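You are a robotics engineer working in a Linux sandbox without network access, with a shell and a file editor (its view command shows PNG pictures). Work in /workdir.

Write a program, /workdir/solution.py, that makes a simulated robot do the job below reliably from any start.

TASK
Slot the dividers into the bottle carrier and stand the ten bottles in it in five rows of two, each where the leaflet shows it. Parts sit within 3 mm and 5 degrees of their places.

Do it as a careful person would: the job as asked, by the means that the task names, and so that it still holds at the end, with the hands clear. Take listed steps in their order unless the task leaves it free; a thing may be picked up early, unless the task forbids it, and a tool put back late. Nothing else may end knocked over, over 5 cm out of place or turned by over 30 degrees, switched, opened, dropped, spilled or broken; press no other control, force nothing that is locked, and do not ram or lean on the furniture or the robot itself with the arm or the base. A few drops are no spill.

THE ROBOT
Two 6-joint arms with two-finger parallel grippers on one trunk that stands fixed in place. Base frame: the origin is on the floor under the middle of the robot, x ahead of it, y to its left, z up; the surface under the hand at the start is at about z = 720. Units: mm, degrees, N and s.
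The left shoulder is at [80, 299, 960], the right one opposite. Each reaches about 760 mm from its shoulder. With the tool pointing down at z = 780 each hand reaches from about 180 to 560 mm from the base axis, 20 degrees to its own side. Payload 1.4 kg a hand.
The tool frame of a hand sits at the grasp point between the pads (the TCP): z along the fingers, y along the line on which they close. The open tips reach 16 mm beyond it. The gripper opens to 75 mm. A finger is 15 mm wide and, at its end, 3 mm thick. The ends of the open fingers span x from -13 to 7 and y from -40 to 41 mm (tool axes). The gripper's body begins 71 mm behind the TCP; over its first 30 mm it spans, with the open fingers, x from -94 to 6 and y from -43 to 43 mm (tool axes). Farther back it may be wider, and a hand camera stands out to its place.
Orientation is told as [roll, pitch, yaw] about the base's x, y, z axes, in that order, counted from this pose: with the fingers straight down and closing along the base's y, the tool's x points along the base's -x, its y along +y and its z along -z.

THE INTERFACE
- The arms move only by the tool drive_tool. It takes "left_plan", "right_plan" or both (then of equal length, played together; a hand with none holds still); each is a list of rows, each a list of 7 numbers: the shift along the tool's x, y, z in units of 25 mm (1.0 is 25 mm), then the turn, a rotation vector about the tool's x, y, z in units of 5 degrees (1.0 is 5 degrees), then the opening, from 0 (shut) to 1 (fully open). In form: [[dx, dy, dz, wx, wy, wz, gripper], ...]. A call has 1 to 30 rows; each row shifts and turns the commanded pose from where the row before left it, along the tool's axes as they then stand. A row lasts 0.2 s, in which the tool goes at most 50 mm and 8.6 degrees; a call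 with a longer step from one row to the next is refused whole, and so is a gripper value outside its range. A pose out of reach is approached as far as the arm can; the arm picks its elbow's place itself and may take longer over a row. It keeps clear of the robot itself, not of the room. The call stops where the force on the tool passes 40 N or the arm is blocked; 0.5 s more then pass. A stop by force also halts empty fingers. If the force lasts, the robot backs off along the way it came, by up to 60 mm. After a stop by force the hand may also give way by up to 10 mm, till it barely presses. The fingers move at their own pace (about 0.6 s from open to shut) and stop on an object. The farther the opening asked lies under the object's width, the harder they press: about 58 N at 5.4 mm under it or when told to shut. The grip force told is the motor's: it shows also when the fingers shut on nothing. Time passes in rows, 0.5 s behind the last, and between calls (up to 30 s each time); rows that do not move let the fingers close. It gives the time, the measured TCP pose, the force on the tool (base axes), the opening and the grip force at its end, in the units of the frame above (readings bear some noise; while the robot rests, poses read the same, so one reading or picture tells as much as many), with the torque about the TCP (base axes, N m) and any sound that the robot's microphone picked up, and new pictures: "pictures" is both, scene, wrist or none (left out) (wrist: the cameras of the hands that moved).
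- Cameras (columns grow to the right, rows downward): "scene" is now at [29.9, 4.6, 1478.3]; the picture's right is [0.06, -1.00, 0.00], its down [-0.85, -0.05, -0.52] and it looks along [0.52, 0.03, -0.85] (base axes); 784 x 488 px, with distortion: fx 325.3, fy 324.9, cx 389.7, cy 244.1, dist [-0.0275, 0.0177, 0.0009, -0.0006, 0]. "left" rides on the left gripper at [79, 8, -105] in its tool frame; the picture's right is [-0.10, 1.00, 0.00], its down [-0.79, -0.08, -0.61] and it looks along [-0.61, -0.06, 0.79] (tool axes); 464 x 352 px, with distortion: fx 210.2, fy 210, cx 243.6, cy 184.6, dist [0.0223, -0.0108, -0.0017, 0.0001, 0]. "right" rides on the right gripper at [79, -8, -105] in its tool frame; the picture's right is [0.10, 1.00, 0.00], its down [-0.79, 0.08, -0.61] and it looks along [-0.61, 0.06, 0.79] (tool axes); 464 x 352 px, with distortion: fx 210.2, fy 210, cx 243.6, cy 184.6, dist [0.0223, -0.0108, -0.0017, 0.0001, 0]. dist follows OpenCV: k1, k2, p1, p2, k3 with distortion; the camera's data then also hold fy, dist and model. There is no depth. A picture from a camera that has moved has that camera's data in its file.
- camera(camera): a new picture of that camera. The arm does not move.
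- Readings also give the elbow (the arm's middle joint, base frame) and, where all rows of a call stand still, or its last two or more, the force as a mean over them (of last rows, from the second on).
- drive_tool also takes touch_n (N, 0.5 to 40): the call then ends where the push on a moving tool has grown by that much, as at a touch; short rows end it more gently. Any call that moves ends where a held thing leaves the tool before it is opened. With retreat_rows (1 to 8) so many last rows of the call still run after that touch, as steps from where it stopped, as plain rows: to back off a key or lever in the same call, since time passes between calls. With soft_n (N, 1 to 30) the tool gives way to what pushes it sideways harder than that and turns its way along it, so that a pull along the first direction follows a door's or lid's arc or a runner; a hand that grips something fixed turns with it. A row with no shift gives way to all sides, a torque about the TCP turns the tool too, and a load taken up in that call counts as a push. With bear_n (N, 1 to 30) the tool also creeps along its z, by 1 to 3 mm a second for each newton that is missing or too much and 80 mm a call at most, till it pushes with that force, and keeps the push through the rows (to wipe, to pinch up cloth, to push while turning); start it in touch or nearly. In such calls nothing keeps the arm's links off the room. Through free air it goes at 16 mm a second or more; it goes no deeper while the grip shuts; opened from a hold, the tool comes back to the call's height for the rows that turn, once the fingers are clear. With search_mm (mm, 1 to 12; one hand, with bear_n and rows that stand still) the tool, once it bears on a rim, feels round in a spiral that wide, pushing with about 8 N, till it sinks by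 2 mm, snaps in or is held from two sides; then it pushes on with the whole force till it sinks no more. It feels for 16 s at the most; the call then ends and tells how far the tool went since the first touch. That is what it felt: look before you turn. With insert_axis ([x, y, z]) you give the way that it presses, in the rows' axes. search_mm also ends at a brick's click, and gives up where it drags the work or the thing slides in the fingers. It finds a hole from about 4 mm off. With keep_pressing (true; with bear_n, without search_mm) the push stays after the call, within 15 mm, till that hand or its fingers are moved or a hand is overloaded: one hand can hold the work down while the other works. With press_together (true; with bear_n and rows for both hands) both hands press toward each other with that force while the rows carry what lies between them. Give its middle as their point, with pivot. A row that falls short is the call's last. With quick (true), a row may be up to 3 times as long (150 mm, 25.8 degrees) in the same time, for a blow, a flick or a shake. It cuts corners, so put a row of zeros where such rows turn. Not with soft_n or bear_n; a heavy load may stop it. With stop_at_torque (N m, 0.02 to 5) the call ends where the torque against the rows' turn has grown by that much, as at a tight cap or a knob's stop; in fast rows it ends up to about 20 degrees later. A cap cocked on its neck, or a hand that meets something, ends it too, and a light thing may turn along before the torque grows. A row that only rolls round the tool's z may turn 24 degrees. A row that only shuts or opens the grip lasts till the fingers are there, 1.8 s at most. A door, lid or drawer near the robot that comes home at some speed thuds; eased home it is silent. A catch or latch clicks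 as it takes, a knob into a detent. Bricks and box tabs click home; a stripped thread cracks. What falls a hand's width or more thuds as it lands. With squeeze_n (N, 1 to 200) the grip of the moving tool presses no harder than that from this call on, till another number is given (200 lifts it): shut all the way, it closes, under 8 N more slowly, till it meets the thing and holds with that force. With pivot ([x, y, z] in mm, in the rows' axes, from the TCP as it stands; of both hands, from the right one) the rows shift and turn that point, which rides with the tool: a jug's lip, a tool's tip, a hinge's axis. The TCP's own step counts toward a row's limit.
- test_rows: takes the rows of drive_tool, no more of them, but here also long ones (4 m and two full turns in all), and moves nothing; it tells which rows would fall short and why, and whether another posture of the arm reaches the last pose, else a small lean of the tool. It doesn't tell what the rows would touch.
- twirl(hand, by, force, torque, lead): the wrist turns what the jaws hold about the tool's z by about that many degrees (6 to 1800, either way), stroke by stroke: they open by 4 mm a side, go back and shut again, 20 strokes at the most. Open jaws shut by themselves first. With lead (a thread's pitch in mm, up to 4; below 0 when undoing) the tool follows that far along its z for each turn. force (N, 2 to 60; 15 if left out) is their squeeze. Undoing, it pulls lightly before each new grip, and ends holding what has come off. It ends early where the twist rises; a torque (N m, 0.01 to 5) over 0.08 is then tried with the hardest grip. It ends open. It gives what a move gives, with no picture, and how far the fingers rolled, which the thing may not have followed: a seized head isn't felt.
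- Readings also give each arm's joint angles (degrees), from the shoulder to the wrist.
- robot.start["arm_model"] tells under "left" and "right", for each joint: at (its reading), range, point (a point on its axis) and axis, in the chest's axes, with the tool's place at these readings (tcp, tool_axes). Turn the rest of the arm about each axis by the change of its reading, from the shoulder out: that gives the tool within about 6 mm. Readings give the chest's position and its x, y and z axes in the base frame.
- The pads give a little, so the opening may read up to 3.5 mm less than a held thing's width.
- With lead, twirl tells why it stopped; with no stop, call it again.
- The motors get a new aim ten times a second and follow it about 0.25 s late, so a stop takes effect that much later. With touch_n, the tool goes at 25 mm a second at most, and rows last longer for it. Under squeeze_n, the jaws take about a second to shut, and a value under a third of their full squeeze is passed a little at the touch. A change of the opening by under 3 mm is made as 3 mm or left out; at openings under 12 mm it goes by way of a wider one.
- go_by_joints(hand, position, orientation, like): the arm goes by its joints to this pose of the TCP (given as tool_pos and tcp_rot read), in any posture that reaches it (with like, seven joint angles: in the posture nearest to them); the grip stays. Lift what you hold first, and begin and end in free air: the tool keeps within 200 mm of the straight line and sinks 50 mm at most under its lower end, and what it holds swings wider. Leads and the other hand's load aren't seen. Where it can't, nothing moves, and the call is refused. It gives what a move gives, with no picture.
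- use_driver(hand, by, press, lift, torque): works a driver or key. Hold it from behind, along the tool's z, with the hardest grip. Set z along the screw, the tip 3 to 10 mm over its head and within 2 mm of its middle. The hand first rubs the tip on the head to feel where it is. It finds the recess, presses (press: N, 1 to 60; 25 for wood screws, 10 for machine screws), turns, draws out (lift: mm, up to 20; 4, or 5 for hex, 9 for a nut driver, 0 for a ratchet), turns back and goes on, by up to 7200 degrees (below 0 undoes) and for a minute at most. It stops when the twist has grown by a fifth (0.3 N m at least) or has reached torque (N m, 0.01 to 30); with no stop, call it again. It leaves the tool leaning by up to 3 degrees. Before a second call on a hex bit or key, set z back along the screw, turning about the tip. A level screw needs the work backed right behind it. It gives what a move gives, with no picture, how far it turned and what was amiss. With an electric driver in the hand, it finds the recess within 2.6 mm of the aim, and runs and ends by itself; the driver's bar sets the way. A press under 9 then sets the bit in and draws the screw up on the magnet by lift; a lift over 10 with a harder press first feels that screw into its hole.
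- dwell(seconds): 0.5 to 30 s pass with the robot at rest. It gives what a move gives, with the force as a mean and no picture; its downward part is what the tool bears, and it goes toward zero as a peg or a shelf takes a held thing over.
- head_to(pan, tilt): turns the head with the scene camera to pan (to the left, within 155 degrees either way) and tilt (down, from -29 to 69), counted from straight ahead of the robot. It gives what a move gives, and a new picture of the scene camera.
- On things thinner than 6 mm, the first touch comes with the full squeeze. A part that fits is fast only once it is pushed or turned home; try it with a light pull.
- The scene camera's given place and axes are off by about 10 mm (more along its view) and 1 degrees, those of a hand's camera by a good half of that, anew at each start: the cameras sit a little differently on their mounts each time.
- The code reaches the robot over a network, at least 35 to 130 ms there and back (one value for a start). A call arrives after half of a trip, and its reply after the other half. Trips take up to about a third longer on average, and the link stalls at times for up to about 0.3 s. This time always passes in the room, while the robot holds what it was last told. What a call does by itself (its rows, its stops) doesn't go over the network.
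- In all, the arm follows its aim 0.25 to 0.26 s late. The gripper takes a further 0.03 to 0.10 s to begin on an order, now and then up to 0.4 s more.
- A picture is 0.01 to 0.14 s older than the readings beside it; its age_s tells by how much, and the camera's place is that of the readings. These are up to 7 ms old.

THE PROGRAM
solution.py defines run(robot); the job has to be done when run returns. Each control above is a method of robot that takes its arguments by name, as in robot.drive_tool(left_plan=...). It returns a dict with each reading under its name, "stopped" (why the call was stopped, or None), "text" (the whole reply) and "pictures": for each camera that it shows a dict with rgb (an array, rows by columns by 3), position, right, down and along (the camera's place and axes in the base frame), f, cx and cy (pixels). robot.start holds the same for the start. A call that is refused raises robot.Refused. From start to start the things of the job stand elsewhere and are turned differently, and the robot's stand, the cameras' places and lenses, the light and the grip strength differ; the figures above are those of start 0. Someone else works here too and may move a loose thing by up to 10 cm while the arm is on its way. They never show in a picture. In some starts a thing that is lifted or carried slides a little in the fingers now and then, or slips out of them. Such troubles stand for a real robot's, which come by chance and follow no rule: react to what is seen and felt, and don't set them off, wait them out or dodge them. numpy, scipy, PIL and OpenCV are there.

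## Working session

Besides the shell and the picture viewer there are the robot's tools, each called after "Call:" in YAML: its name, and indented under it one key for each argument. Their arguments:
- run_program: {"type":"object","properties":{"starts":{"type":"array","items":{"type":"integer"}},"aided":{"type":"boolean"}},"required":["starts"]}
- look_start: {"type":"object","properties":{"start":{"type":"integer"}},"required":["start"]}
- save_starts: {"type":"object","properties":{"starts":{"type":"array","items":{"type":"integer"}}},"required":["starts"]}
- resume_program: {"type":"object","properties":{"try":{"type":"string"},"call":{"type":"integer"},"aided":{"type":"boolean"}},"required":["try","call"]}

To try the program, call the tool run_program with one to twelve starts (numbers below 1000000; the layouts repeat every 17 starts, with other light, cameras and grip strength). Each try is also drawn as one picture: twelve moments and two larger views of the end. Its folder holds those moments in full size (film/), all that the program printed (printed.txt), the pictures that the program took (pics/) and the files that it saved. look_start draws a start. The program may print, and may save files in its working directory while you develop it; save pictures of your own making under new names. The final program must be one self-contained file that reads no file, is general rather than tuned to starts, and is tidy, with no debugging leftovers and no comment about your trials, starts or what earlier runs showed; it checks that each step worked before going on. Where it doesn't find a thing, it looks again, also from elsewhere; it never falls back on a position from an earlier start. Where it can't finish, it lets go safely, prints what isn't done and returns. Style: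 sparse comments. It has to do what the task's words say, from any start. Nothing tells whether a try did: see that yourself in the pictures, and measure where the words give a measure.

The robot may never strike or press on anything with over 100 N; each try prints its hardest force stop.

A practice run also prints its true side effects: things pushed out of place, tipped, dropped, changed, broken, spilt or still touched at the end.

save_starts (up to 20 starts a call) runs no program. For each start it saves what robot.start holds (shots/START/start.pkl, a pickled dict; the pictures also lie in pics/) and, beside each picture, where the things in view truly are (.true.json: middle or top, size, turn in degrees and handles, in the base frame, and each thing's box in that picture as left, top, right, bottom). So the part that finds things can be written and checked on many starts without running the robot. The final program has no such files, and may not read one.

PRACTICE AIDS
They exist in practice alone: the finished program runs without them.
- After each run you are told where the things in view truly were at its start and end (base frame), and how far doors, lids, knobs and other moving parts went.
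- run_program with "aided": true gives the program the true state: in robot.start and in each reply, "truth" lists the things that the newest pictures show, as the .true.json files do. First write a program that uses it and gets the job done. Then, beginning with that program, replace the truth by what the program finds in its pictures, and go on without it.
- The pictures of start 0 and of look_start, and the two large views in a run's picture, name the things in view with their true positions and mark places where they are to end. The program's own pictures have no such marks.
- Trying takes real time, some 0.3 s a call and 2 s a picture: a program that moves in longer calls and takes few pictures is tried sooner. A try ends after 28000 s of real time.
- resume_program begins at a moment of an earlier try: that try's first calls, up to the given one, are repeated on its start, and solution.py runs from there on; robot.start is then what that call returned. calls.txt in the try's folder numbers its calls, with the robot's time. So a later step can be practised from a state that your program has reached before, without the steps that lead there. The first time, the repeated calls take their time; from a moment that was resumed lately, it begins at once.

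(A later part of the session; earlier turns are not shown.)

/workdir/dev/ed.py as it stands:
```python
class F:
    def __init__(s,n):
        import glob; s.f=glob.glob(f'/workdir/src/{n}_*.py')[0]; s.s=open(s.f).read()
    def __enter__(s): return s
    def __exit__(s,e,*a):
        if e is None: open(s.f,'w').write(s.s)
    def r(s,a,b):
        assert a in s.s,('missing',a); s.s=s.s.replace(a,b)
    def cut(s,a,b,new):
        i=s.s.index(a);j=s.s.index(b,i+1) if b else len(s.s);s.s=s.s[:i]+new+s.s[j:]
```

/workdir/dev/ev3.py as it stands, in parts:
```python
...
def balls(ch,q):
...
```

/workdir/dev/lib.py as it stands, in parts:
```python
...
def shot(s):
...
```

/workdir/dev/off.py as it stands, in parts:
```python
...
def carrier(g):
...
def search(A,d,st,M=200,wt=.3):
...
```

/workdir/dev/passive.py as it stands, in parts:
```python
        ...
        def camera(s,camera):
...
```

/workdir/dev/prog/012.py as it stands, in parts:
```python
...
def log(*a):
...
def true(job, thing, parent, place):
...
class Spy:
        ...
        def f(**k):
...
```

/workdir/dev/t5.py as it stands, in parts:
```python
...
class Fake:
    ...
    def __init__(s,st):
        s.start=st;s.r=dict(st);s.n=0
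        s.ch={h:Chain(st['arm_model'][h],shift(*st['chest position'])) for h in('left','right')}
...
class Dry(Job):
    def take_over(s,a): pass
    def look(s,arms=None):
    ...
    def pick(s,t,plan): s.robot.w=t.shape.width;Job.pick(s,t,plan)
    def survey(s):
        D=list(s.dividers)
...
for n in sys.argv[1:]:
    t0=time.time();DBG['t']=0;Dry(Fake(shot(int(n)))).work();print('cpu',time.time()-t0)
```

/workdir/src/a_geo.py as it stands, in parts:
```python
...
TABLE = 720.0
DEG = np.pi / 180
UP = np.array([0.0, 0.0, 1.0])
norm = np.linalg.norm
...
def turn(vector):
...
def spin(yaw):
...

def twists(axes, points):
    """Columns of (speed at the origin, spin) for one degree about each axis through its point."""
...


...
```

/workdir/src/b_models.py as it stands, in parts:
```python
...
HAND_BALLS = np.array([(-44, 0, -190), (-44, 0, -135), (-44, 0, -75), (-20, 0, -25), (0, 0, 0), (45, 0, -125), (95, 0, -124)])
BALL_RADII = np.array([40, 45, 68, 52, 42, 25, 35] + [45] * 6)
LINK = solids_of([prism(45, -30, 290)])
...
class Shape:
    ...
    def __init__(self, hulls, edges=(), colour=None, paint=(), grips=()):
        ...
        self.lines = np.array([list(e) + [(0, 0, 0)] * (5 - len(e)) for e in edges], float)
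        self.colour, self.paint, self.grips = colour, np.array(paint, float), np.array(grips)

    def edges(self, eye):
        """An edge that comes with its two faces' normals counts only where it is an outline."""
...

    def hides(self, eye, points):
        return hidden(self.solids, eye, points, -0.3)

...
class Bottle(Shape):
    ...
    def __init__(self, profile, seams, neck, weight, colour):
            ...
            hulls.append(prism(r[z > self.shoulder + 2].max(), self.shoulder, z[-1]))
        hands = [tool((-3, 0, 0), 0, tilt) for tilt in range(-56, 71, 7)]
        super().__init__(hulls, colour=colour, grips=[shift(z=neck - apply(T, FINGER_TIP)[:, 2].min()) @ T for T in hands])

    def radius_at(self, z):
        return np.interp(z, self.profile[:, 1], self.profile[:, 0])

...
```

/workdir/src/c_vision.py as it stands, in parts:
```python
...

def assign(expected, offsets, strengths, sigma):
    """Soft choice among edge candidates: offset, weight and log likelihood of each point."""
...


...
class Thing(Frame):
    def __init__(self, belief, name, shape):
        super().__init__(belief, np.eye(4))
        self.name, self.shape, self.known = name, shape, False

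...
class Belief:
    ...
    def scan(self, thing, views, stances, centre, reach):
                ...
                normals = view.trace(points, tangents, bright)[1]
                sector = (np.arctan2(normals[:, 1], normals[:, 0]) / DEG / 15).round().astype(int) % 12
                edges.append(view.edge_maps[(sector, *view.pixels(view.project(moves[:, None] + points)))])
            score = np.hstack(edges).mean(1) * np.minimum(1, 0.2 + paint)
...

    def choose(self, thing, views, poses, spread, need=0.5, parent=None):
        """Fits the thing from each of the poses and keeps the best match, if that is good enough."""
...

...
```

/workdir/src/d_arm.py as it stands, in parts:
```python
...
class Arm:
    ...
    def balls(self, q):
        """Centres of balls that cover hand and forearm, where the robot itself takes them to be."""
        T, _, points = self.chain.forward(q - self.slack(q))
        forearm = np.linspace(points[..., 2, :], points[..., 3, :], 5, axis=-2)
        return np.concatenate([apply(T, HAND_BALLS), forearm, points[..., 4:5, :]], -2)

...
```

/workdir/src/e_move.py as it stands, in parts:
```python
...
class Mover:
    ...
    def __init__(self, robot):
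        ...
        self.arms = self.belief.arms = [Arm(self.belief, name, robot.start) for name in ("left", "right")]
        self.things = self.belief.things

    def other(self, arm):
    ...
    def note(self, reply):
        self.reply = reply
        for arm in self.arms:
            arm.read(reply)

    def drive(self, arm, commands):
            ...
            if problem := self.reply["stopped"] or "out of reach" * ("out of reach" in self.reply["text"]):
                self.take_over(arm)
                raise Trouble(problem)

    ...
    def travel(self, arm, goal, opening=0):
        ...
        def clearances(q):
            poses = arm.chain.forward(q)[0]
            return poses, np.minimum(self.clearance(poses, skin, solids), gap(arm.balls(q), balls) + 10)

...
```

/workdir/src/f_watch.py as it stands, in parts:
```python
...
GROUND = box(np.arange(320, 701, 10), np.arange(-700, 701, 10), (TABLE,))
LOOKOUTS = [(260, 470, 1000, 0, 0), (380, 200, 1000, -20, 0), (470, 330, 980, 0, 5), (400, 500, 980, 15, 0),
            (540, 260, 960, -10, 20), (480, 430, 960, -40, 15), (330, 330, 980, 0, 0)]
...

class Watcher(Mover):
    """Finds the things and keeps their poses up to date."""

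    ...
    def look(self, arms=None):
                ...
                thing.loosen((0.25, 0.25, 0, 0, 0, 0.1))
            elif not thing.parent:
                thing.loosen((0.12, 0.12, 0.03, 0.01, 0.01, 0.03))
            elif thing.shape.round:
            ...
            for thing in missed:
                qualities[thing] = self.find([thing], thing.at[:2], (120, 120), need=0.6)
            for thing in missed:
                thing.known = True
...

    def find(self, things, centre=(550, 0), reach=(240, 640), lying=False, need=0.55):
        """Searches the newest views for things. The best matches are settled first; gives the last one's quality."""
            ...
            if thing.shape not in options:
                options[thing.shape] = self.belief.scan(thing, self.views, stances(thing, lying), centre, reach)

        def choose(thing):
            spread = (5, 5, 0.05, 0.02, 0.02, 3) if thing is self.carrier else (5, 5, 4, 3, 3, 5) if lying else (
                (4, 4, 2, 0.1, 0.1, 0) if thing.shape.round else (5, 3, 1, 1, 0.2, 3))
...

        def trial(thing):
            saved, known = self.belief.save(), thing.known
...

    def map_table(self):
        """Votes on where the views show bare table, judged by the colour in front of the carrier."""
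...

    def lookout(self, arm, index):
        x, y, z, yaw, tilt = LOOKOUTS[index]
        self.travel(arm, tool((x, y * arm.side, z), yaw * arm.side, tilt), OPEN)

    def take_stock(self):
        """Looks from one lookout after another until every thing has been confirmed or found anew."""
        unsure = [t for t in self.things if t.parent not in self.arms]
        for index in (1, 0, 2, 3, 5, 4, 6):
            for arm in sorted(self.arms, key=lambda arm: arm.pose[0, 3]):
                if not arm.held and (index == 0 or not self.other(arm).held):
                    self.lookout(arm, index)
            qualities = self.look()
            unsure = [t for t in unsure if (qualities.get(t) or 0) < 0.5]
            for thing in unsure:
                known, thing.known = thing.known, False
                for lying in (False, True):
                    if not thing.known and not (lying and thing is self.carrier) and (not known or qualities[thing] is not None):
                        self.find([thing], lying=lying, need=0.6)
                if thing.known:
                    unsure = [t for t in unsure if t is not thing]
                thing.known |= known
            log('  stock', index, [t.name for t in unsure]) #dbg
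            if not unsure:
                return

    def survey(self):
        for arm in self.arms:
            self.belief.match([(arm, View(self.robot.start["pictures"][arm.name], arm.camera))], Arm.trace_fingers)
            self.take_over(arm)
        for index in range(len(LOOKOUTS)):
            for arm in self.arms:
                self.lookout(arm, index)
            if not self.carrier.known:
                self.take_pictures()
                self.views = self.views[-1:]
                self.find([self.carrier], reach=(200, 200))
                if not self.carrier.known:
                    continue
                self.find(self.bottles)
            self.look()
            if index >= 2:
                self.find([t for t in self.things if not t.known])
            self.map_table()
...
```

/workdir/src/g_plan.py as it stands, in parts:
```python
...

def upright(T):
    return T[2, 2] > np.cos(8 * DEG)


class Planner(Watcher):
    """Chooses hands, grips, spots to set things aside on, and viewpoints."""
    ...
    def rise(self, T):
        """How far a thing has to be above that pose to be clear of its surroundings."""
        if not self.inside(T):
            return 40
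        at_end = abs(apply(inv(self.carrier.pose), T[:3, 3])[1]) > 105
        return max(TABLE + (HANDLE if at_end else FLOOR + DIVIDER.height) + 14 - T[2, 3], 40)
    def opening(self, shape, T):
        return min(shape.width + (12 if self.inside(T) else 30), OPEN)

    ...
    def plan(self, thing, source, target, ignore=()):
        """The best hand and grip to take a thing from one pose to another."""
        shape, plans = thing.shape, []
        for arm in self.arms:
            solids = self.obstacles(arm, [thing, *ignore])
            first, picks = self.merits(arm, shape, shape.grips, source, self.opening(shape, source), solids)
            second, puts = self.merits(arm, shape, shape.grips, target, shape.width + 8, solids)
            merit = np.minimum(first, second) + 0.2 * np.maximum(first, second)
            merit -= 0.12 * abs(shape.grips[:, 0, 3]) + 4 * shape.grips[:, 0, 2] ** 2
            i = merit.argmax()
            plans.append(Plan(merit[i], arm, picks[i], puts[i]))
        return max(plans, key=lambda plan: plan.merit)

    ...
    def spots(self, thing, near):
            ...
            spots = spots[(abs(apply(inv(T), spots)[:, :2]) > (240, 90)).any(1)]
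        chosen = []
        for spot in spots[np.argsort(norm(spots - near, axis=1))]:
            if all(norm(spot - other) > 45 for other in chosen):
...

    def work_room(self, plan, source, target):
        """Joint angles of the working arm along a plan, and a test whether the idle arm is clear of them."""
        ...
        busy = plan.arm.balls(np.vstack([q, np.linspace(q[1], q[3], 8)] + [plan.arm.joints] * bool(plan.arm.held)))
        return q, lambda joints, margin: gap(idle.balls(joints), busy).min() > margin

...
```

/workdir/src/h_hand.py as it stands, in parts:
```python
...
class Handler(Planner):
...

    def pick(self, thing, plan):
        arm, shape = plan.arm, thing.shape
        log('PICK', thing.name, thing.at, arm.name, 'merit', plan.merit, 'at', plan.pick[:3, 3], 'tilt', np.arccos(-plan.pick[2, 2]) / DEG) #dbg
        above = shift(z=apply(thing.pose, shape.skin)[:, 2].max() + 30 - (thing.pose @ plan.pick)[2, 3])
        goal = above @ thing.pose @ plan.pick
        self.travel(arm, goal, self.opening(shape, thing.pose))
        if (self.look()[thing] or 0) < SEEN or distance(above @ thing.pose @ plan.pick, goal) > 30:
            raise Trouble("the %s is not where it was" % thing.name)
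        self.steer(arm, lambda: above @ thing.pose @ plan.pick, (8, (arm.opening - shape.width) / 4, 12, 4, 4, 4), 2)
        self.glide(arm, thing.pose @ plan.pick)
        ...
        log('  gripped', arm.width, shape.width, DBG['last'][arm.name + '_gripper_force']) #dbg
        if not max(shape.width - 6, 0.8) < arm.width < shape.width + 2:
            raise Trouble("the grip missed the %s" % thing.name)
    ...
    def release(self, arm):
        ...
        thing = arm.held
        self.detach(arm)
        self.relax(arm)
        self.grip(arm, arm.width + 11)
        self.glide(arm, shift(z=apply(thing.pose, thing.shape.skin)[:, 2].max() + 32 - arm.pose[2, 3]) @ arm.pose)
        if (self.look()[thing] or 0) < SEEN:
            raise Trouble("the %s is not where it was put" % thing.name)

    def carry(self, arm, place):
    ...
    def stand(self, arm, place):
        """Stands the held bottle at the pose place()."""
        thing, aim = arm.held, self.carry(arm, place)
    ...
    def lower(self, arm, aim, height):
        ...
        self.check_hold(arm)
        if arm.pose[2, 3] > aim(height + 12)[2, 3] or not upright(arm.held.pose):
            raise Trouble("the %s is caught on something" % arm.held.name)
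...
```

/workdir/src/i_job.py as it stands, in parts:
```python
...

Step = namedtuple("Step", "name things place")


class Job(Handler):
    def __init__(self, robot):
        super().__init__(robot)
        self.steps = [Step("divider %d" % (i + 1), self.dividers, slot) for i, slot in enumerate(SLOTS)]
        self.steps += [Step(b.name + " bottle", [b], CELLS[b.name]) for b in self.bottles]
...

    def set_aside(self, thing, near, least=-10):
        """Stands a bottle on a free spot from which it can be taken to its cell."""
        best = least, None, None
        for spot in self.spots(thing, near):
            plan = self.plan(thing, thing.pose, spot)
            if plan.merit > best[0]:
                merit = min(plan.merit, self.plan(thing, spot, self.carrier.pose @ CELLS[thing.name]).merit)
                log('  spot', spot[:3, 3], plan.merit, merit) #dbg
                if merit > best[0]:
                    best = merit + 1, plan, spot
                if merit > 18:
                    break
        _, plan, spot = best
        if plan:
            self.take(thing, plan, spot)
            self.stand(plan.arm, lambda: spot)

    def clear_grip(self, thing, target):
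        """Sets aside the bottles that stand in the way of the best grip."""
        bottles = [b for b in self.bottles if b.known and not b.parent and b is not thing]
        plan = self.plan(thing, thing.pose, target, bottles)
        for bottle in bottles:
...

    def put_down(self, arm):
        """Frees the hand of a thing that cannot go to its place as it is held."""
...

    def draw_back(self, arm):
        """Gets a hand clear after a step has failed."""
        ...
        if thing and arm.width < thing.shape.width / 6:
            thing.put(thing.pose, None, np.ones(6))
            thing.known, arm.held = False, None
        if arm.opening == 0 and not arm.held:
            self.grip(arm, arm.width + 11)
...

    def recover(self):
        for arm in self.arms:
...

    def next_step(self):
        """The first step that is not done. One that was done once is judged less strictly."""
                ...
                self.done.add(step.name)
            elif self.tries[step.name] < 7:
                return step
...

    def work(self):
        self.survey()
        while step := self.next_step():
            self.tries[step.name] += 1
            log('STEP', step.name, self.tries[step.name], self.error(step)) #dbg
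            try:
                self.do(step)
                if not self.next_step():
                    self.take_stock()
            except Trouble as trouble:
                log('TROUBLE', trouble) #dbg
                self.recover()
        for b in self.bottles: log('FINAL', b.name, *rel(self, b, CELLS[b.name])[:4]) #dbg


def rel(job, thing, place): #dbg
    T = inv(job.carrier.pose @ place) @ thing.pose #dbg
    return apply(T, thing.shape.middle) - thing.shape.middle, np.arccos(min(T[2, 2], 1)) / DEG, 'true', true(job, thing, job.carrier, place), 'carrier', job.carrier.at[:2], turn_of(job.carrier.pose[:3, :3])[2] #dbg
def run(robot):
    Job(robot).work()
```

View /workdir/v/m.png

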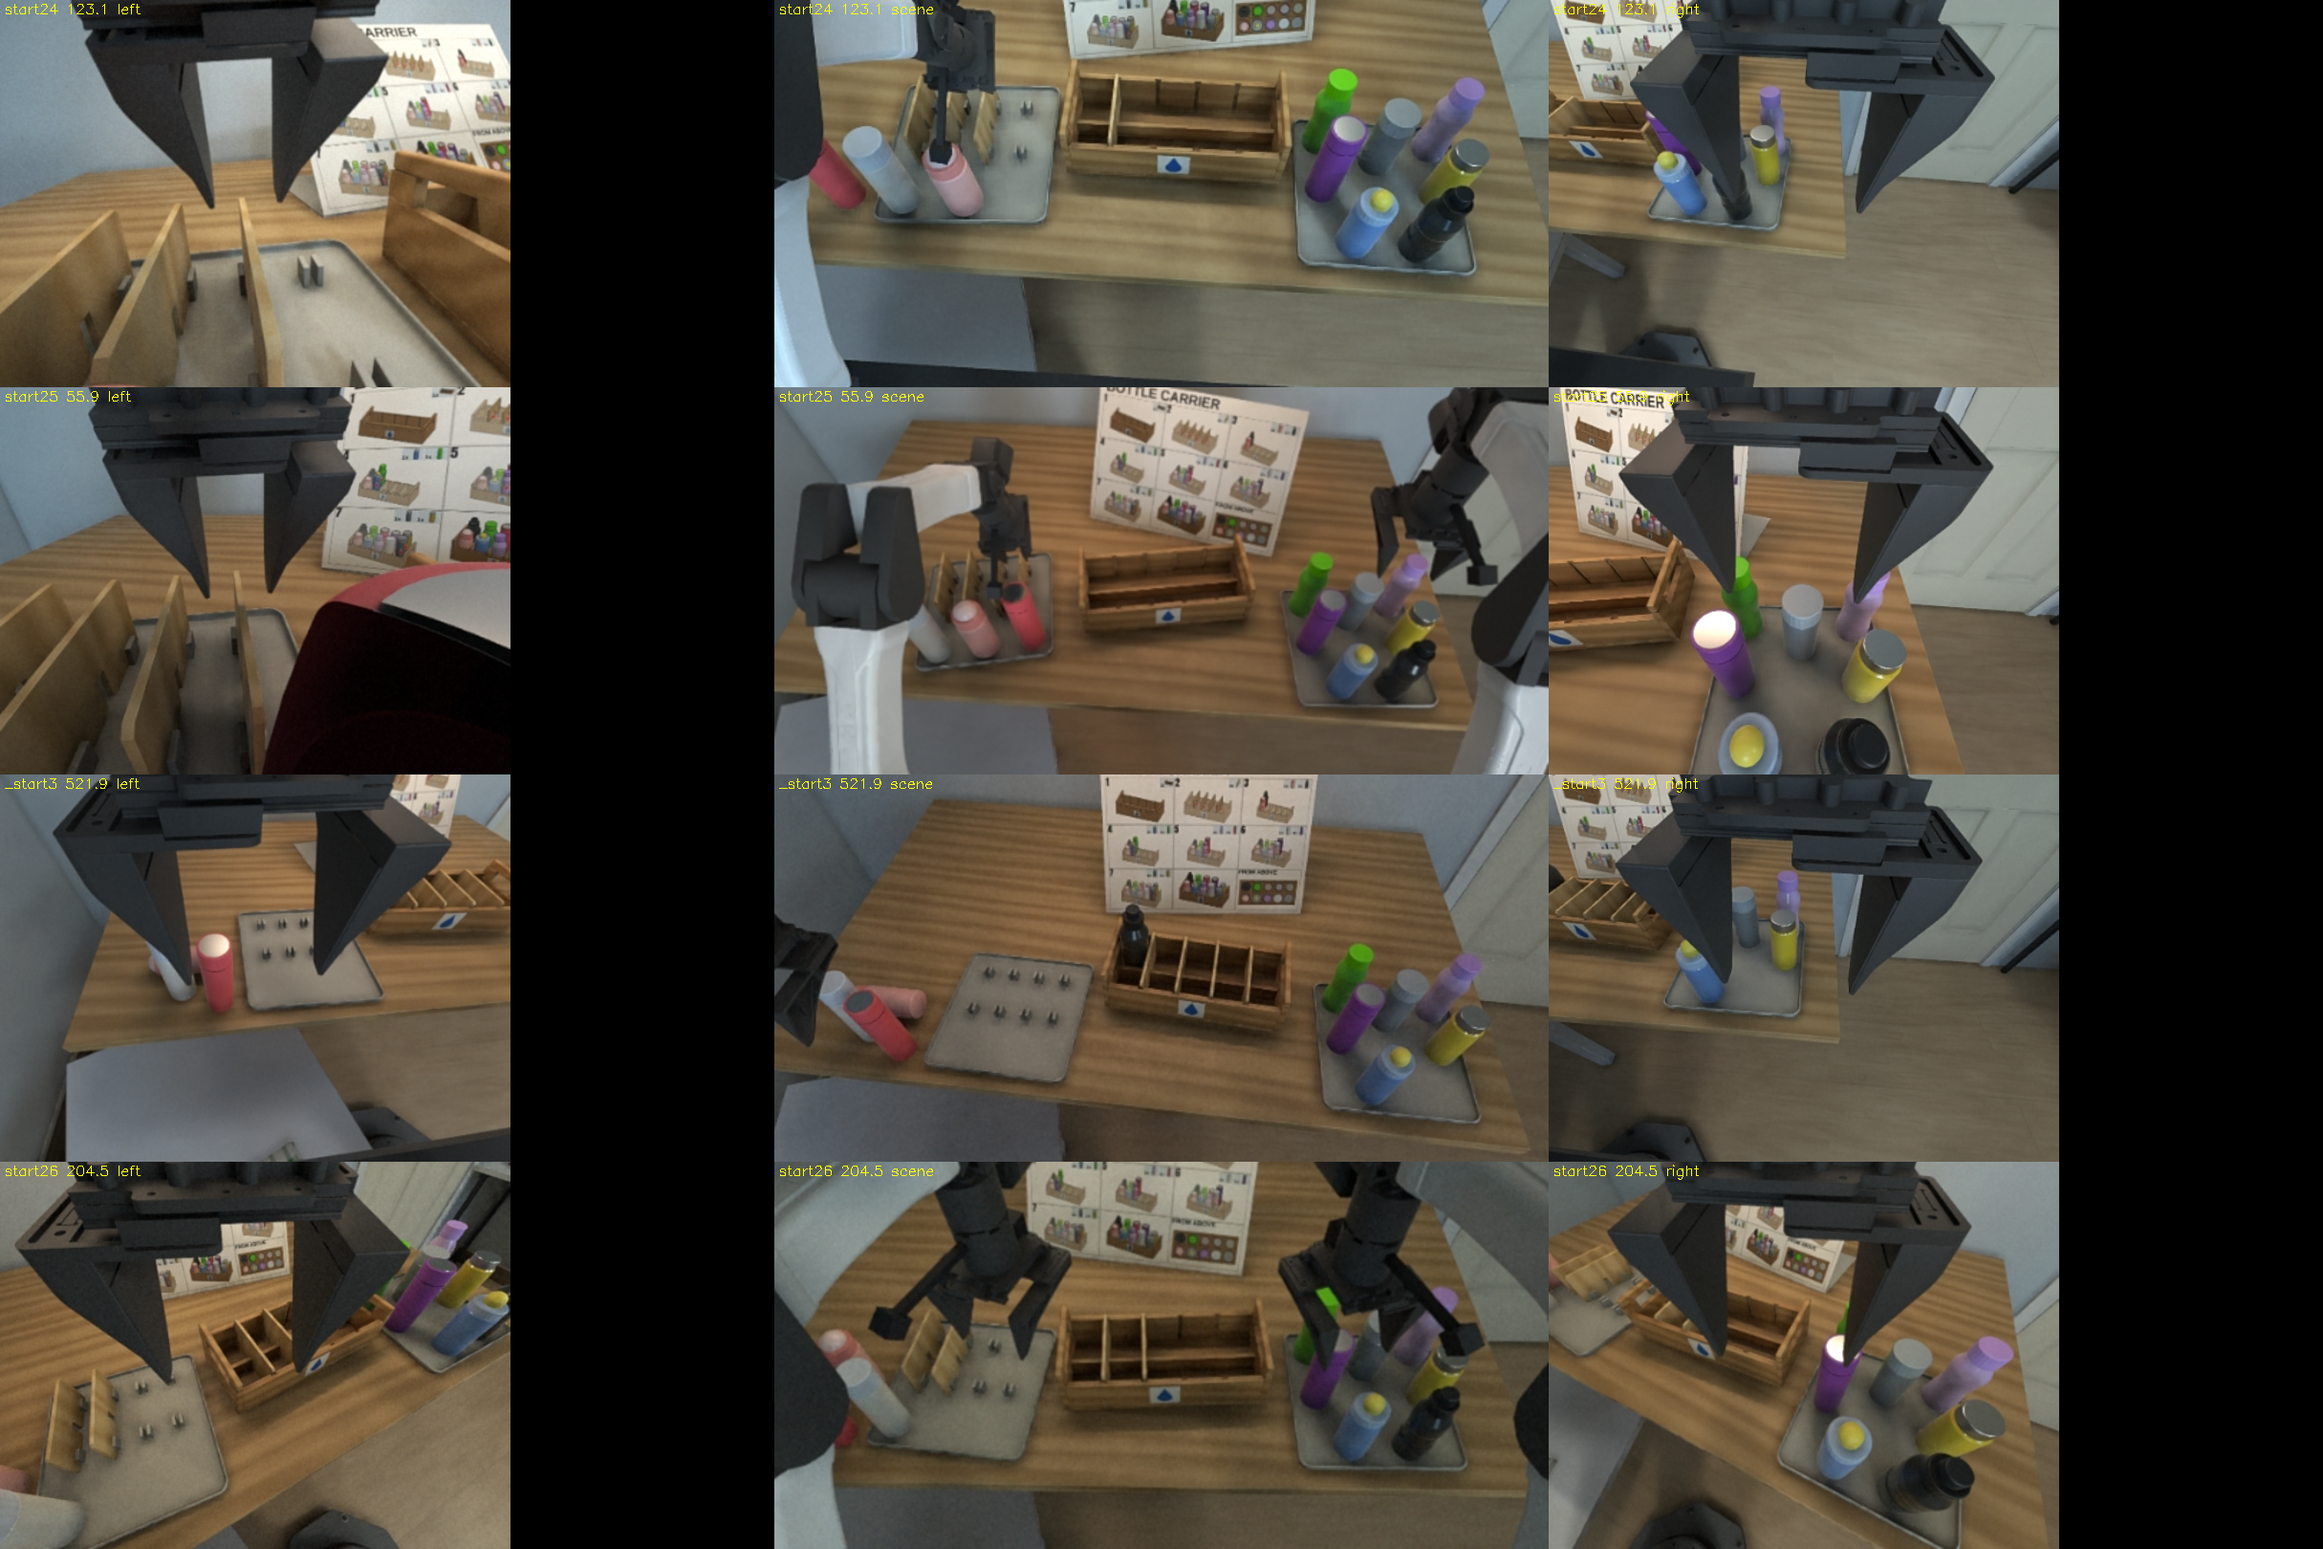

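```bash
cd /workdir/dev && cat > cov.py <<'E'
from lib import *
class R: start=shot(0)
J=Job(R);J.carrier.put(shift(550,0,720),None,np.ones(6));J.carrier.known=False
none=np.zeros((0,14,4));a=J.arms[0]
J.inside=lambda T:False
tilts=np.arange(-84,85,7)
for name in ('pink','coral'):
    sh=BOTTLES[name];neck={'pink':99,'coral':126}[name]
    G=np.array([shift(z=neck-apply(T,FINGER_TIP)[:,2].min())@T for T in [tool((-3,0,0),0,t) for t in tilts]])
    print(name,'tcp z',G[:,2,3].round(), sh.height)
    P=[]
    for p in [(385,0),(385,200),(385,450),(480,550),(580,550),(620,300),(550,0)]:
        m=J.merits(a,sh,G,shift(*p,720),sh.width+8,none)[0];P.append(m)
        print(' stand',p,''.join('#' if x>5 else '+' if x>-10 else '.' for x in m))
    P=np.max(P,0)
    for p in [(400,100),(400,300),(400,500),(520,300),(520,550),(640,300),(640,550),(720,200)]:
        row=[]
        for yaw in range(0,360,30):
            T=shift(*p,720+sh.radius)@spin(yaw)@pose(turn([0,90,0]))@pose(p=-sh.middle)
            m=J.merits(a,sh,G,T,75,none)[0];k=np.minimum(m,P);row.append('%4d%s'%(tilts[k.argmax()],'#' if k.max()>5 else '+') if k.max()>-10 else '    .')
        print(' lie',p,''.join(row))
E
python cov.py
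```

```text
pink tcp z [130. 128. 125. 122. 119. 115. 115. 115. 115. 115. 115. 115. 115. 115. 115. 114. 113. 113. 113. 112. 111. 110. 109. 108. 106.] 135.01
 stand (385, 0) ########################.
 stand (385, 200) ########################.
 stand (385, 450) ########################.
 stand (480, 550) ########################.
 stand (580, 550) ..#####.........########.
 stand (620, 300) ##########......########.
 stand (550, 0) #########.......########.
 lie (400, 100)   77#  70#  70# -42# -42# -49# -42# -42#  70#  70#  77#    .
 lie (400, 300)   70#  70#  70#  70# -42# -56# -63# -56# -42#  70#  70#  70#
 lie (400, 500)   77#    .  77#  70#  70# -42# -42# -49# -42# -42#  70#  70#
 lie (520, 300)     .    .  77#  70# -42# -42# -42# -42# -42#  70#  77#    .
 lie (520, 550)     .    .    .    .  77# -42# -42# -42# -42# -42#  77#    .
 lie (640, 300)     .    .    .  77+ -42# -42# -42# -42# -42#  77+    .    .
 lie (640, 550)     .    .    .    .    . -42# -42# -42# -42#  70+    .    .
 lie (720, 200)     .    .    .    . -42# -42# -42# -42#    .    .    .    .
coral tcp z [157. 155. 152. 149. 146. 142. 142. 142. 142. 142. 142. 142. 142. 142. 142. 141. 140. 140. 140. 139. 138. 137. 136. 135. 133.] 151.41
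 stand (385, 0) #########################
 stand (385, 200) #########################
 stand (385, 450) #########################
 stand (480, 550) #########################
 stand (580, 550) ..#####.........#########
 stand (620, 300) #########+......#########
 stand (550, 0) ########........#########
 lie (400, 100)   84#  84#  70# -42# -42# -56# -42# -42#  70#  84#  84#  84#
 lie (400, 300)   84#  84#  77#  70# -42# -56# -70# -56# -42#  70#  77#  84#
 lie (400, 500)   84#  84#  84#  84#  70# -42# -42# -56# -42# -42#  70#  84#
 lie (520, 300)     .    .  84#  77# -42# -42# -42# -42# -42#  77#  84#    .
 lie (520, 550)     .    .    .    .  77# -42# -42# -42# -42# -42#  84#    .
 lie (640, 300)     .    .    .    . -42# -42# -42# -42# -42#    .    .    .
 lie (640, 550)     .    .    .    .    . -42# -42# -42# -42#    .    .    .
 lie (720, 200)     .    .    .    . -42+ -42# -42# -42#    .    .    .    .
```

```bash
cd /workdir/dev && cp -r ../src /workdir/dev/src012 && cat > e1.py <<'E'
from ed import F
with F('b') as f:
    f.r("BALL_RADII = np.array([40, 45, 68, 52, 42, 25, 35] + [45] * 6)","BALL_RADII = np.array([40, 45, 68, 52, 42, 25, 35] + [70, 80, 80, 70, 50, 45, 45])")
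    f.cut("        hands = [tool((-3, 0, 0), 0, tilt)","    def radius_at",'''        hands = [tool((-3, 0, 0), 0, tilt) for tilt in range(-84, 85, 7)]
        grips = [shift(z=neck - apply(T, FINGER_TIP)[:, 2].min()) @ T for T in hands]
        waist = [tool(UP * 65, 0, s * tilt) @ shift(z=3) for s in (-1, 1) for tilt in range(50, 141, 10)]
        super().__init__(hulls, colour=colour, grips=grips[4:-2])
        self.all_grips = np.array(grips + waist)

''')
    f.r('''np.array(paint, float), np.array(grips)
''','''np.array(paint, float), np.array(grips)
        self.all_grips = self.grips
''')
    f.r('''    def hides(self, eye, points):
        ray =''','''    def silhouettes(self, middles, axes, eye):
        """For many poses at once: a rough closed outline, and points within it."""
        z, a = np.linspace(3, self.height - 1, 13), np.arange(30, 180, 30) * DEG
        r = self.radius_at(z)
        top, foot = (np.c_[s * r[i] * np.cos(a), -s * r[i] * np.sin(a), z[i] + 0 * a] for i, s in ((-1, 1), (0, -1)))
        side = np.c_[r, 0 * z, z]
        outline = np.vstack([side, top, side[::-1] * (-1, 1, 1), foot, side[:1]])
        within = box((-14, 0, 14), (0,), np.linspace(8, self.shoulder - 6, 6))
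        across = unit(np.cross(axes, middles - eye))
        away = np.cross(across, axes) * np.sign((axes * (middles - eye)).sum(1, keepdims=True))
        return [middles[:, None] + (p - self.middle) @ np.stack([across, away, axes], 1) for p in (outline, within)]

    def hides(self, eye, points):
        ray =''')
with F('a') as f:
    f.r('''def twists(''','''def upright(T):
    return T[2, 2] > np.cos(8 * DEG)


def twists(''')
with F('c') as f:
    f.r("self.name, self.shape, self.known = name, shape, False","self.name, self.shape, self.known, self.sure = name, shape, False, True")
    f.r('''    def choose(self, thing''','''    def hunt(self, thing, views, centre, reach):
        """The best poses of a bottle that lies or leans in any way, found by a random search."""
        shape, rng, cell = thing.shape, np.random.default_rng(0), 14
        ranges = [np.arange(c - r - 70, c + r + 70, cell) for c, r in zip(centre, reach)] + [TABLE + cell * np.arange(1, 12)]
        grid, size = box(*ranges), [len(r) for r in ranges]
        shown = [~np.hstack([hidden(self.screens(thing, v), v.camera.at, part, 0) for part in np.array_split(grid, 20)])
                 & v.inside(v.project(grid)) for v in views]

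        def cells(points):
            return np.ravel_multi_index(((points - grid[0]) / cell).round().astype(int).T, size, mode="clip").T

        def rest(axes):
            return TABLE + shape.radius * norm(axes[:, :2], axis=1) + shape.middle[2] * abs(axes[:, 2])

        def score(middles, axes):
            total = -0.03 * np.maximum(rest(axes) - 5 - middles[:, 2], 0) - (axes[:, 2] > np.cos(10 * DEG))
            for view, seen in zip(views, shown):
                outline, within = shape.silhouettes(middles, axes, view.camera.at)
                uv = view.project(outline)
                du, dv = np.diff(uv, axis=1).T
                edges = view.edge_maps[(sector_of(dv.T, -du.T), *view.pixels((uv[:, 1:] + uv[:, :-1]) / 2))]
                total += (seen[cells(outline[:, 1:])] * (edges - 0.2)).mean(1)
                total += 0.6 * (seen[cells(within)] * (view.likeness(view.project(within), shape.colour) - 0.55)).mean(1)
            return total

        odds = np.exp(4 * sum(seen * (v.likeness(v.project(grid), shape.colour) - 0.5) for v, seen in zip(views, shown)))
        odds = np.maximum(odds - 1, 1e-9)
        flat = np.arange(16000) % 2
        middles = rng.choice(grid, len(flat), p=odds / odds.sum()) + rng.uniform(-7, 7, (len(flat), 3))
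        axes = unit(rng.normal(size=middles.shape) * (1 - np.outer(flat, UP)))
        middles[:, 2] = np.where(flat, rest(axes) + 2, np.maximum(middles[:, 2], rest(axes)))
        scores = score(middles, axes)
        for count, step in zip(np.geomspace(400, 40, 16).astype(int), np.geomspace(9, 1.5, 16)):
            keep = np.argsort(-scores)[:count]
            moves = step * rng.normal(size=(2, 12, count, 3)) * np.linspace(0, 1.2, 12)[:, None, None]
            middles = (middles[keep] + moves[0]).reshape(-1, 3)
            axes = unit(axes[keep] * np.where(np.arange(12) == 1, -1, 1)[:, None, None] + moves[1] / 60).reshape(-1, 3)
            scores = score(middles, axes)
            best = scores.reshape(12, count).argmax(0) * count + np.arange(count)
            middles, axes, scores = middles[best], axes[best], scores[best]
        found = []
        for i in np.argsort(-scores):
            if scores[i] > 0.1 and all(norm(middles[i] - middles[j]) + 60 * norm(axes[i] - axes[j]) > 15 for j in found):
                found.append(i)
        return [pose(turn(180 * unit(axes[i] + UP)), middles[i] - shape.middle[2] * axes[i]) for i in found[:8]]

    def choose(self, thing''')
    f.r('''                sector = (np.arctan2(normals[:, 1], normals[:, 0]) / DEG / 15).round().astype(int) % 12
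                edges.append(view.edge_maps[(sector, *''','''                edges.append(view.edge_maps[(sector_of(*normals.T), *''')
    f.r('''def assign(''','''def sector_of(x, y):
    return (np.arctan2(y, x) / DEG / 15).round().astype(int) % 12


def assign(''')
with F('d') as f:
    f.r("cover hand and forearm","cover hand and arm")
    f.r("[apply(T, HAND_BALLS), forearm, points","[apply(T, HAND_BALLS), points[..., None, 1:3, :].mean(-2), forearm, points")
with F('e') as f:
    f.r('''        self.things = self.belief.things
''','''        self.things, self.shyness = self.belief.things, 0
''')
    f.r('''                self.take_over(arm)
                raise Trouble(problem)''','''                self.shyness = min(self.shyness + 15 * ("other arm" in self.reply["text"]), 60)
                self.take_over(arm)
                raise Trouble(problem)''')
    f.r("gap(arm.balls(q), balls) + 10)","gap(arm.balls(q), balls) + 10 - self.shyness)")
with F('f') as f:
    f.cut("LOOKOUTS =","class Watcher",'''LOOKOUTS = [(260, 470, 1000, 0, 4), (370, 200, 1000, -20, 6), (455, 330, 980, 0, 10), (390, 500, 980, 15, 8),
            (530, 260, 960, -10, 20), (470, 430, 960, -40, 16), (330, 330, 980, 0, 0)]
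EVERYWHERE = (550, 0), (240, 640)


def stances(thing):
    """The ways in which a thing may stand on the table or on a tray, and how far it may be off each."""
    if thing.shape.round:
        return [shift(z=TABLE + 3)], (4, 4, 2, 0.1, 0.1, 0)
    if thing.shape is CARRIER:
        return shift(z=TABLE) @ spin(np.arange(-48, 49, 4)), (5, 5, 0.05, 0.02, 0.02, 3)
    return shift(z=TABLE + 4) @ spin(np.arange(-48, 49, 4)), (5, 3, 1, 1, 0.2, 3)


''')
    f.r('''            elif not thing.parent:
''','''            elif not upright(thing.pose):
                thing.loosen((2, 2, 1, 1, 1, 1), np.eye(4))
            elif not thing.parent:
''')
    f.r('''                qualities[thing] = self.find([thing], thing.at[:2], (120, 120), need=0.6)
''','''                if upright(thing.pose):
                    qualities[thing] = self.find([thing], thing.at[:2], (120, 120), need=0.6)
''')
    f.r("def find(self, things, centre=(550, 0), reach=(240, 640), lying=False, need=0.55):","def find(self, things, centre, reach, need=0.55):")
    f.r("stances(thing, lying), centre","stances(thing)[0], centre")
    f.cut("            spread = (5, 5, 0.05","        def trial",'''            return self.belief.choose(thing, self.views, options[thing.shape], stances(thing)[1], need)

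''')
    f.r('''    def map_table(''','''    def seek(self, thing, need):
        """Searches for a lost thing: standing free, standing in the carrier, or toppled."""
        near = thing.at[:2], (200, 200)
        need = self.find([thing], *near, need) or self.find([thing], *EVERYWHERE, need) or need
        if thing is not self.carrier:
            seats = CELLS.values() if thing.shape.round else [shift(z=z) @ slot for slot in SLOTS for z in range(0, 60, 12)]
            spread = (2, 2, 0.2, 0.05, 0.05, 0) if thing.shape.round else (0.6, 0.5, 5, 0.5, 2, 0.3)
            seats = [self.carrier.pose @ seat for seat in seats]
            need = self.belief.choose(thing, self.views, seats, spread, need - 0.05, self.carrier) or need
        if thing.shape.round:
            poses = self.belief.hunt(thing, self.views, *near) + self.belief.hunt(thing, self.views, (560, 80), (260, 660))
            self.belief.choose(thing, self.views, poses, (4, 4, 4, 3, 3, 3), need + 0.03)
        log('  seek', thing.name, thing.known, need, thing.middle, thing.pose[:3, 2], self.belief.fit(thing, self.views), 'true', true(self, thing, None, np.eye(4))) #dbg

    def map_table(''')
    f.cut("    def lookout(","    def survey",'''    def lookout(self, arm, index):
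        """Takes a hand to a lookout, if it can go there."""
        x, y, z, yaw, tilt = LOOKOUTS[index]
        goal, other = tool((x, y * arm.side, z), yaw * arm.side, tilt), self.other(arm)
        if gap(arm.balls(arm.solve(goal)[0]), other.balls(other.joints)) > 15:
            with suppress(Trouble):
                self.travel(arm, goal, OPEN)

    def spread_out(self, index):
        for arm in sorted(self.arms, key=lambda arm: arm.side * arm.pose[1, 3]):
            if not arm.held:
                self.lookout(arm, index)

    def take_stock(self):
        """Looks from one place after another until every thing in doubt has been found, and then seen again."""
        confirmed = {t for t in self.things if t.parent in self.arms or t in self.dividers and t.parent and t.sure}
        for index in (None, 1, 0, 2, 3, 5, 4, 6):
            if index is not None:
                self.spread_out(index)
            qualities, lost = self.look(), {}
            for thing in self.things:
                quality = qualities.get(thing, 0)
                if thing in confirmed or (quality or 0) >= (0.5 if thing.sure else 0.6):
                    confirmed.add(thing)
                    thing.sure = True
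                elif quality is not None and (quality < SEEN or not thing.sure):
                    lost[thing], thing.known, thing.sure = thing.known, False, False
            for thing in lost:
                self.seek(thing, max(qualities.get(thing, 0) + 0.08, 0.58))
            for thing, known in lost.items():
                thing.known |= known
            log('  stock', index, [t.name for t in self.things if not t.sure]) #dbg
            if index is not None and all(t.sure for t in self.things):
                return

''')
    f.r("self.find([self.carrier], reach=(200, 200))","self.find([self.carrier], EVERYWHERE[0], (200, 200))")
    f.r("self.find(self.bottles)","self.find(self.bottles, *EVERYWHERE)")
    f.r("self.find([t for t in self.things if not t.known])","self.find([t for t in self.things if not t.known], *EVERYWHERE)")
    f.r('''            for arm in self.arms:
                self.lookout(arm, index)
''','''            self.spread_out(index)
''')
with F('g') as f:
    f.r('''def upright(T):
    return T[2, 2] > np.cos(8 * DEG)


''','')
    f.r('''        if not self.inside(T):
            return 40
''','''        if not upright(T):
            return 90
        if not self.inside(T):
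            return 40
''')
    f.r("return min(shape.width + (12 if self.inside(T) else 30), OPEN)","return min(shape.width + (12 if self.inside(T) else 30), OPEN) if upright(T) else OPEN")
    f.cut("        shape, plans = thing.shape, []","            i = merit.argmax()",'''        shape, plans = thing.shape, []
        grips = shape.grips if upright(source) else shape.all_grips
        for arm in self.arms:
            solids = self.obstacles(arm, [thing, *ignore])
            first, picks = self.merits(arm, shape, grips, source, self.opening(shape, source), solids)
            second, puts = self.merits(arm, shape, grips, target, shape.width + 8, solids)
            merit = np.minimum(first, second) + 0.2 * np.maximum(first, second)
            lever = (grips[:, :3, 3] - shape.middle) @ source[:2, :3].T
            merit -= 0.12 * norm(lever, axis=1) + 4 * upright(source) * grips[:, 0, 2] ** 2
''')
    f.r('''        chosen = []
''','''        for other in self.bottles:
            if other.known and other is not thing and not upright(other.pose):
                spots = spots[norm(spots - other.middle, axis=1) > 170]
        chosen = []
''')
    f.r('''    def work_room(''','''    def beds(self, thing, spots):
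        """The ways in which a bottle can lie on those spots."""
        lying = shift(z=thing.shape.radius) @ spin(np.arange(0, 360, 30)) @ pose(turn([0, 90, 0])) @ pose(p=-thing.shape.middle)
        solids = np.vstack([t.solids() for t in self.things if t.known and t is not thing])
        return [T for spot in spots[::2] for T in spot @ lying if self.clearance(T, thing.shape.skin, solids, 0) > 25]

    def relay(self, thing, places, goal, least):
        """The plan and place for the best stop on a thing's way to its goal, if any has that much merit."""
        best = None, None
        for place in places:
            plan = self.plan(thing, thing.pose, place)
            if plan.merit > least:
                merit = min(plan.merit, self.plan(thing, place, goal).merit)
                log('  spot', place[:3, 3], plan.merit, merit) #dbg
                if merit > least:
                    least, best = merit + 1, (plan, place)
                if merit > 18:
                    break
        return best

    def work_room(''')
    f.r("busy).min() > margin","busy).min() > margin + self.shyness")
with F('h') as f:
    f.r('''        if (self.look()[thing] or 0) < SEEN or distance(above @ thing.pose @ plan.pick, goal) > 30:
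            raise Trouble("the %s is not where it was" % thing.name)
''','''        self.expect(thing)
        if distance(above @ thing.pose @ plan.pick, goal) > 30:
            raise Trouble("the %s has moved" % thing.name)
''')
    f.r('''    def pick(self''','''    def expect(self, thing):
        thing.sure = (self.look()[thing] or 0) >= SEEN
        if not thing.sure:
            raise Trouble("the %s is not where it should be" % thing.name)

    def pick(self''')
    f.r('''        if (self.look()[thing] or 0) < SEEN:
            raise Trouble("the %s is not where it was put" % thing.name)
''','''        self.expect(thing)
''')
    f.r('''        arm, shape = plan.arm, thing.shape
''','''        arm, shape = plan.arm, thing.shape
        widest = 2 * shape.radius if shape.round and not upright(thing.pose) else shape.width
''')
    f.r("(arm.opening - shape.width) / 4","(arm.opening - widest) / 4")
    f.r("< arm.width < shape.width + 2","< arm.width < widest + 2")
    f.r('''        """Stands the held bottle at the pose place()."""''','''        """Sets the held thing down at the pose place()."""''')
    f.r("if arm.pose[2, 3] > aim(height + 12)[2, 3] or not upright(arm.held.pose):","if arm.pose[2, 3] > aim(height + 12)[2, 3] or not upright(aim(height) @ inv(arm.pose)):")
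with F('i') as f:
    f.cut("    def set_aside(","    def clear_grip",'''    def set_aside(self, thing, near, least=-10):
        """Stands a bottle on a free spot. One that cannot be stood up as it lies is laid down another way round."""
        spots = self.spots(thing, near)
        plan, place = self.relay(thing, spots, self.carrier.pose @ CELLS[thing.name], least)
        if spots and not plan and not upright(thing.pose):
            plan, place = self.relay(thing, self.beds(thing, spots), spots[0], least)
        if plan:
            self.take(thing, plan, place)
            self.stand(plan.arm, lambda: place)
        return bool(plan)

    def rescue(self, thing):
        """Sets aside a toppled or stray bottle or, where it cannot be gripped, one of its neighbours."""
        around = [b for b in self.bottles if b.known and b is not thing and norm(b.middle - thing.middle) < 140]
        around.sort(key=lambda b: norm(b.middle - thing.middle))
        for bottle, least in [(thing, 4), (thing, -8)] + [(b, -5) for b in around] + [(thing, -20)]:
            if self.set_aside(bottle, bottle.middle, least):
                return
        raise Trouble("there is no grip for the %s" % thing.name)

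''')
    f.cut("    def put_down(","    def draw_back",'''    def put_down(self, arm, anywhere=False):
        """Frees the hand of a thing that cannot go to its place as it is held."""
        thing = arm.held
        spots = self.spots(thing, thing.at)
        if thing.shape.round:
            options = [(self.stand, spots), (self.stand, self.beds(thing, spots))]
        elif anywhere:
            options = [(self.stand, [spot @ turned for spot in spots for turned in spin(np.array([-45, 0, 45]))])]
        else:
            options = [(self.slot_in, [self.carrier.pose @ s.place for s in self.steps[:len(SLOTS)] if self.error(s) > 20])]
        for put, places in options:
            merits = [self.plan_held(arm, T).merit for T in places]
            if max(merits, default=-99) > -20:
                place = places[np.argmax(merits)]
                return put(arm, lambda: place)
        raise Trouble("there is no place for the %s" % thing.name)

''')
    f.r('''            thing.put(thing.pose, None, np.ones(6))
            thing.known, arm.held = False, None
''','''            self.detach(arm)
            thing.loosen((8, 8, 0 if thing.parent else 3, 0, 0, 0))
            thing.sure = False
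''')
    f.cut("    def recover(","    def next_step",'''    def attempt(self, action, *arguments):
        """Runs an action. If it fails, gets the hands clear and finds out how things stand."""
        try:
            action(*arguments)
        except (Trouble, self.robot.Refused) as trouble:
            log('TROUBLE', trouble) #dbg
            for arm in self.arms:
                with suppress(Trouble):
                    self.draw_back(arm)
            self.take_stock()

    def stray(self):
        """A bottle that has toppled or stands in a wrong cell."""
        for bottle in self.bottles:
            if bottle.known and not self.holder() and self.tries[bottle] < TRIES:
                if not upright(bottle.pose) or self.inside(bottle.pose) and self.offset(bottle, CELLS[bottle.name]) > 20:
                    return bottle
        return None

''')
    f.r("self.tries[step.name] < 7","self.tries[step.name] < TRIES")
    f.r('''"name things place")
''','''"name things place")
TRIES = 8
''')
    f.cut("    def work(","\n\ndef rel(",'''    def work(self):
        while step := self.next_step():
            bottle = self.stray()
            self.tries[bottle or step.name] += 1
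            log('STEP', 'rescue ' + bottle.name if bottle else step.name, self.tries[bottle or step.name], self.error(step)) #dbg
            if bottle:
                self.attempt(self.rescue, bottle)
            else:
                self.attempt(self.do, step)
            if not self.next_step():
                self.take_stock()

    def finish(self):
        """Empties the hands, takes them clear and tells what is not done."""
        for _ in range(3):
            if arm := self.holder():
                self.attempt(self.put_down, arm, True)
        if arm := self.holder():
            self.attempt(self.sink, arm, apply(arm.held.pose, arm.held.shape.skin)[:, 2].min() - TABLE)
        if arm := self.holder():
            self.attempt(self.release, arm)
        self.spread_out(0)
        for step in self.steps:
            if self.error(step) > 3:
                print("Not done: the %s is not in its place." % step.name)
        for s in self.steps: log('FINAL', s.name, *rel(self, min(s.things, key=lambda t: self.offset(t, s.place)), s.place)[:4]) #dbg
''')
    f.r('''Step("divider %d" % (i + 1), self.dividers, slot) for i, slot in enumerate(SLOTS)]''','''Step(n + " divider", self.dividers, slot) for n, slot in zip(("first", "second", "third", "fourth"), SLOTS)]''')
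    f.r('''    Job(robot).work()
''','''    job = Job(robot)
    job.survey()
    if job.carrier.known:
        job.work()
    job.finish()
''')
E
python e1.py && python - <<'E'
import re
s=open('/workdir/dev/t5.py').read()
s=s.replace("Dry(Fake(shot(int(n)))).work();","j=Dry(Fake(shot(int(n))));j.survey();j.work();j.finish();").replace("s.r=dict(st)","s.r=dict(st,stopped=None,text='')")
open('/workdir/dev/t5.py','w').write(s)
E
cat drysum.sh; grep -h observer /tmp/dry0.txt | cut -c1-100 > /tmp/obs_old.txt; time python t5.py 0 > /tmp/dry0.txt 2>&1; tail -3 /tmp/dry0.txt; grep -h observer /tmp/dry0.txt | cut -c1-100 | paste - /tmp/obs_old.txt
```

```text
for i in $(seq 0 16); do echo $i $(grep PICK /tmp/dry$i.txt | sed -E 's/.*PICK (...).*\] (.)[a-z]+ merit (-?[0-9]+).*tilt ([0-9]+).*/\1\2:\3/') $(grep -c TROUBLE /tmp/dry$i.txt) $(tail -1 /tmp/dry$i.txt | cut -c1-60); done
766.8 FINAL yellow bottle [-0.07  0.01  0.  ] 0.0 true None
766.8 FINAL grey bottle [-0.09  0.    0.  ] 0.0 true None
cpu 13.559621810913086
 38.2   observer right [ 530.66 -194.95  990.  ] across 0.94 seen 0.71	 38.4   observer right [ 530.66 -194.95  990.  ] across 0.94 seen 0.71
112.8   observer right [ 459.55 -269.78 1010.  ] across 0.82 seen 0.64	113.2   observer right [ 459.55 -269.78 1010.  ] across 0.82 seen 0.64
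182.6   observer right [ 475.34 -328.7  1010.  ] across 0.82 seen 0.61	183.0   observer right [ 475.34 -328.7  1010.  ] across 0.82 seen 0.61
230.0   observer left [ 479.28  263.41 1030.  ] across -1.0 seen 0.71	230.4   observer left [ 479.28  263.41 1030.  ] across -1.0 seen 0.71
273.2   observer right [ 475.34 -328.7  1010.  ] across 0.82 seen 0.46	273.6   observer right [ 475.34 -328.7  1010.  ] across 0.82 seen 0.46
320.0   observer left [478.63 412.82 990.  ] across -0.97 seen 0.53	320.4   observer left [478.63 412.82 990.  ] across -0.97 seen 0.53
372.0   observer right [ 492.33 -173.64  990.  ] across 1.0 seen 0.41	372.4   observer right [ 492.33 -173.64  990.  ] across 1.0 seen 0.41
417.0   observer left [ 271.03  134.35 1010.  ] across -0.82 seen 0.51	417.4   observer left [ 271.03  134.35 1010.  ] across -0.82 seen 0.51
461.4   observer left [266.92 185.21 990.  ] across -1.0 seen 0.44	461.8   observer left [266.92 185.21 990.  ] across -1.0 seen 0.44
503.2   observer left [ 322.81  429.74 1110.  ] across -0.94 seen 0.26	503.6   observer left [ 322.81  429.74 1110.  ] across -0.94 seen 0.26
542.4   observer left [282.71 126.29 990.  ] across -0.98 seen 0.54	543.0   observer left [282.71 126.29 990.  ] across -0.98 seen 0.54
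580.2   observer left [457.81 200.56 990.  ] across -0.94 seen 0.31	580.8   observer left [457.81 200.56 990.  ] across -0.94 seen 0.31
622.6   observer right [ 339.8  -246.34  990.  ] across 1.0 seen 0.55	623.2   observer right [ 339.8  -246.34  990.  ] across 1.0 seen 0.55
672.0   observer left [352.51 -48.43 990.  ] across -1.0 seen 0.34	672.6   observer left [352.51 -48.43 990.  ] across -1.0 seen 0.34
722.4   observer left [314.29   8.44 990.  ] across -1.0 seen 0.43	723.0   observer left [314.29   8.44 990.  ] across -1.0 seen 0.43
real	0m14.090s
user	0m13.831s
sys	0m0.172s
```

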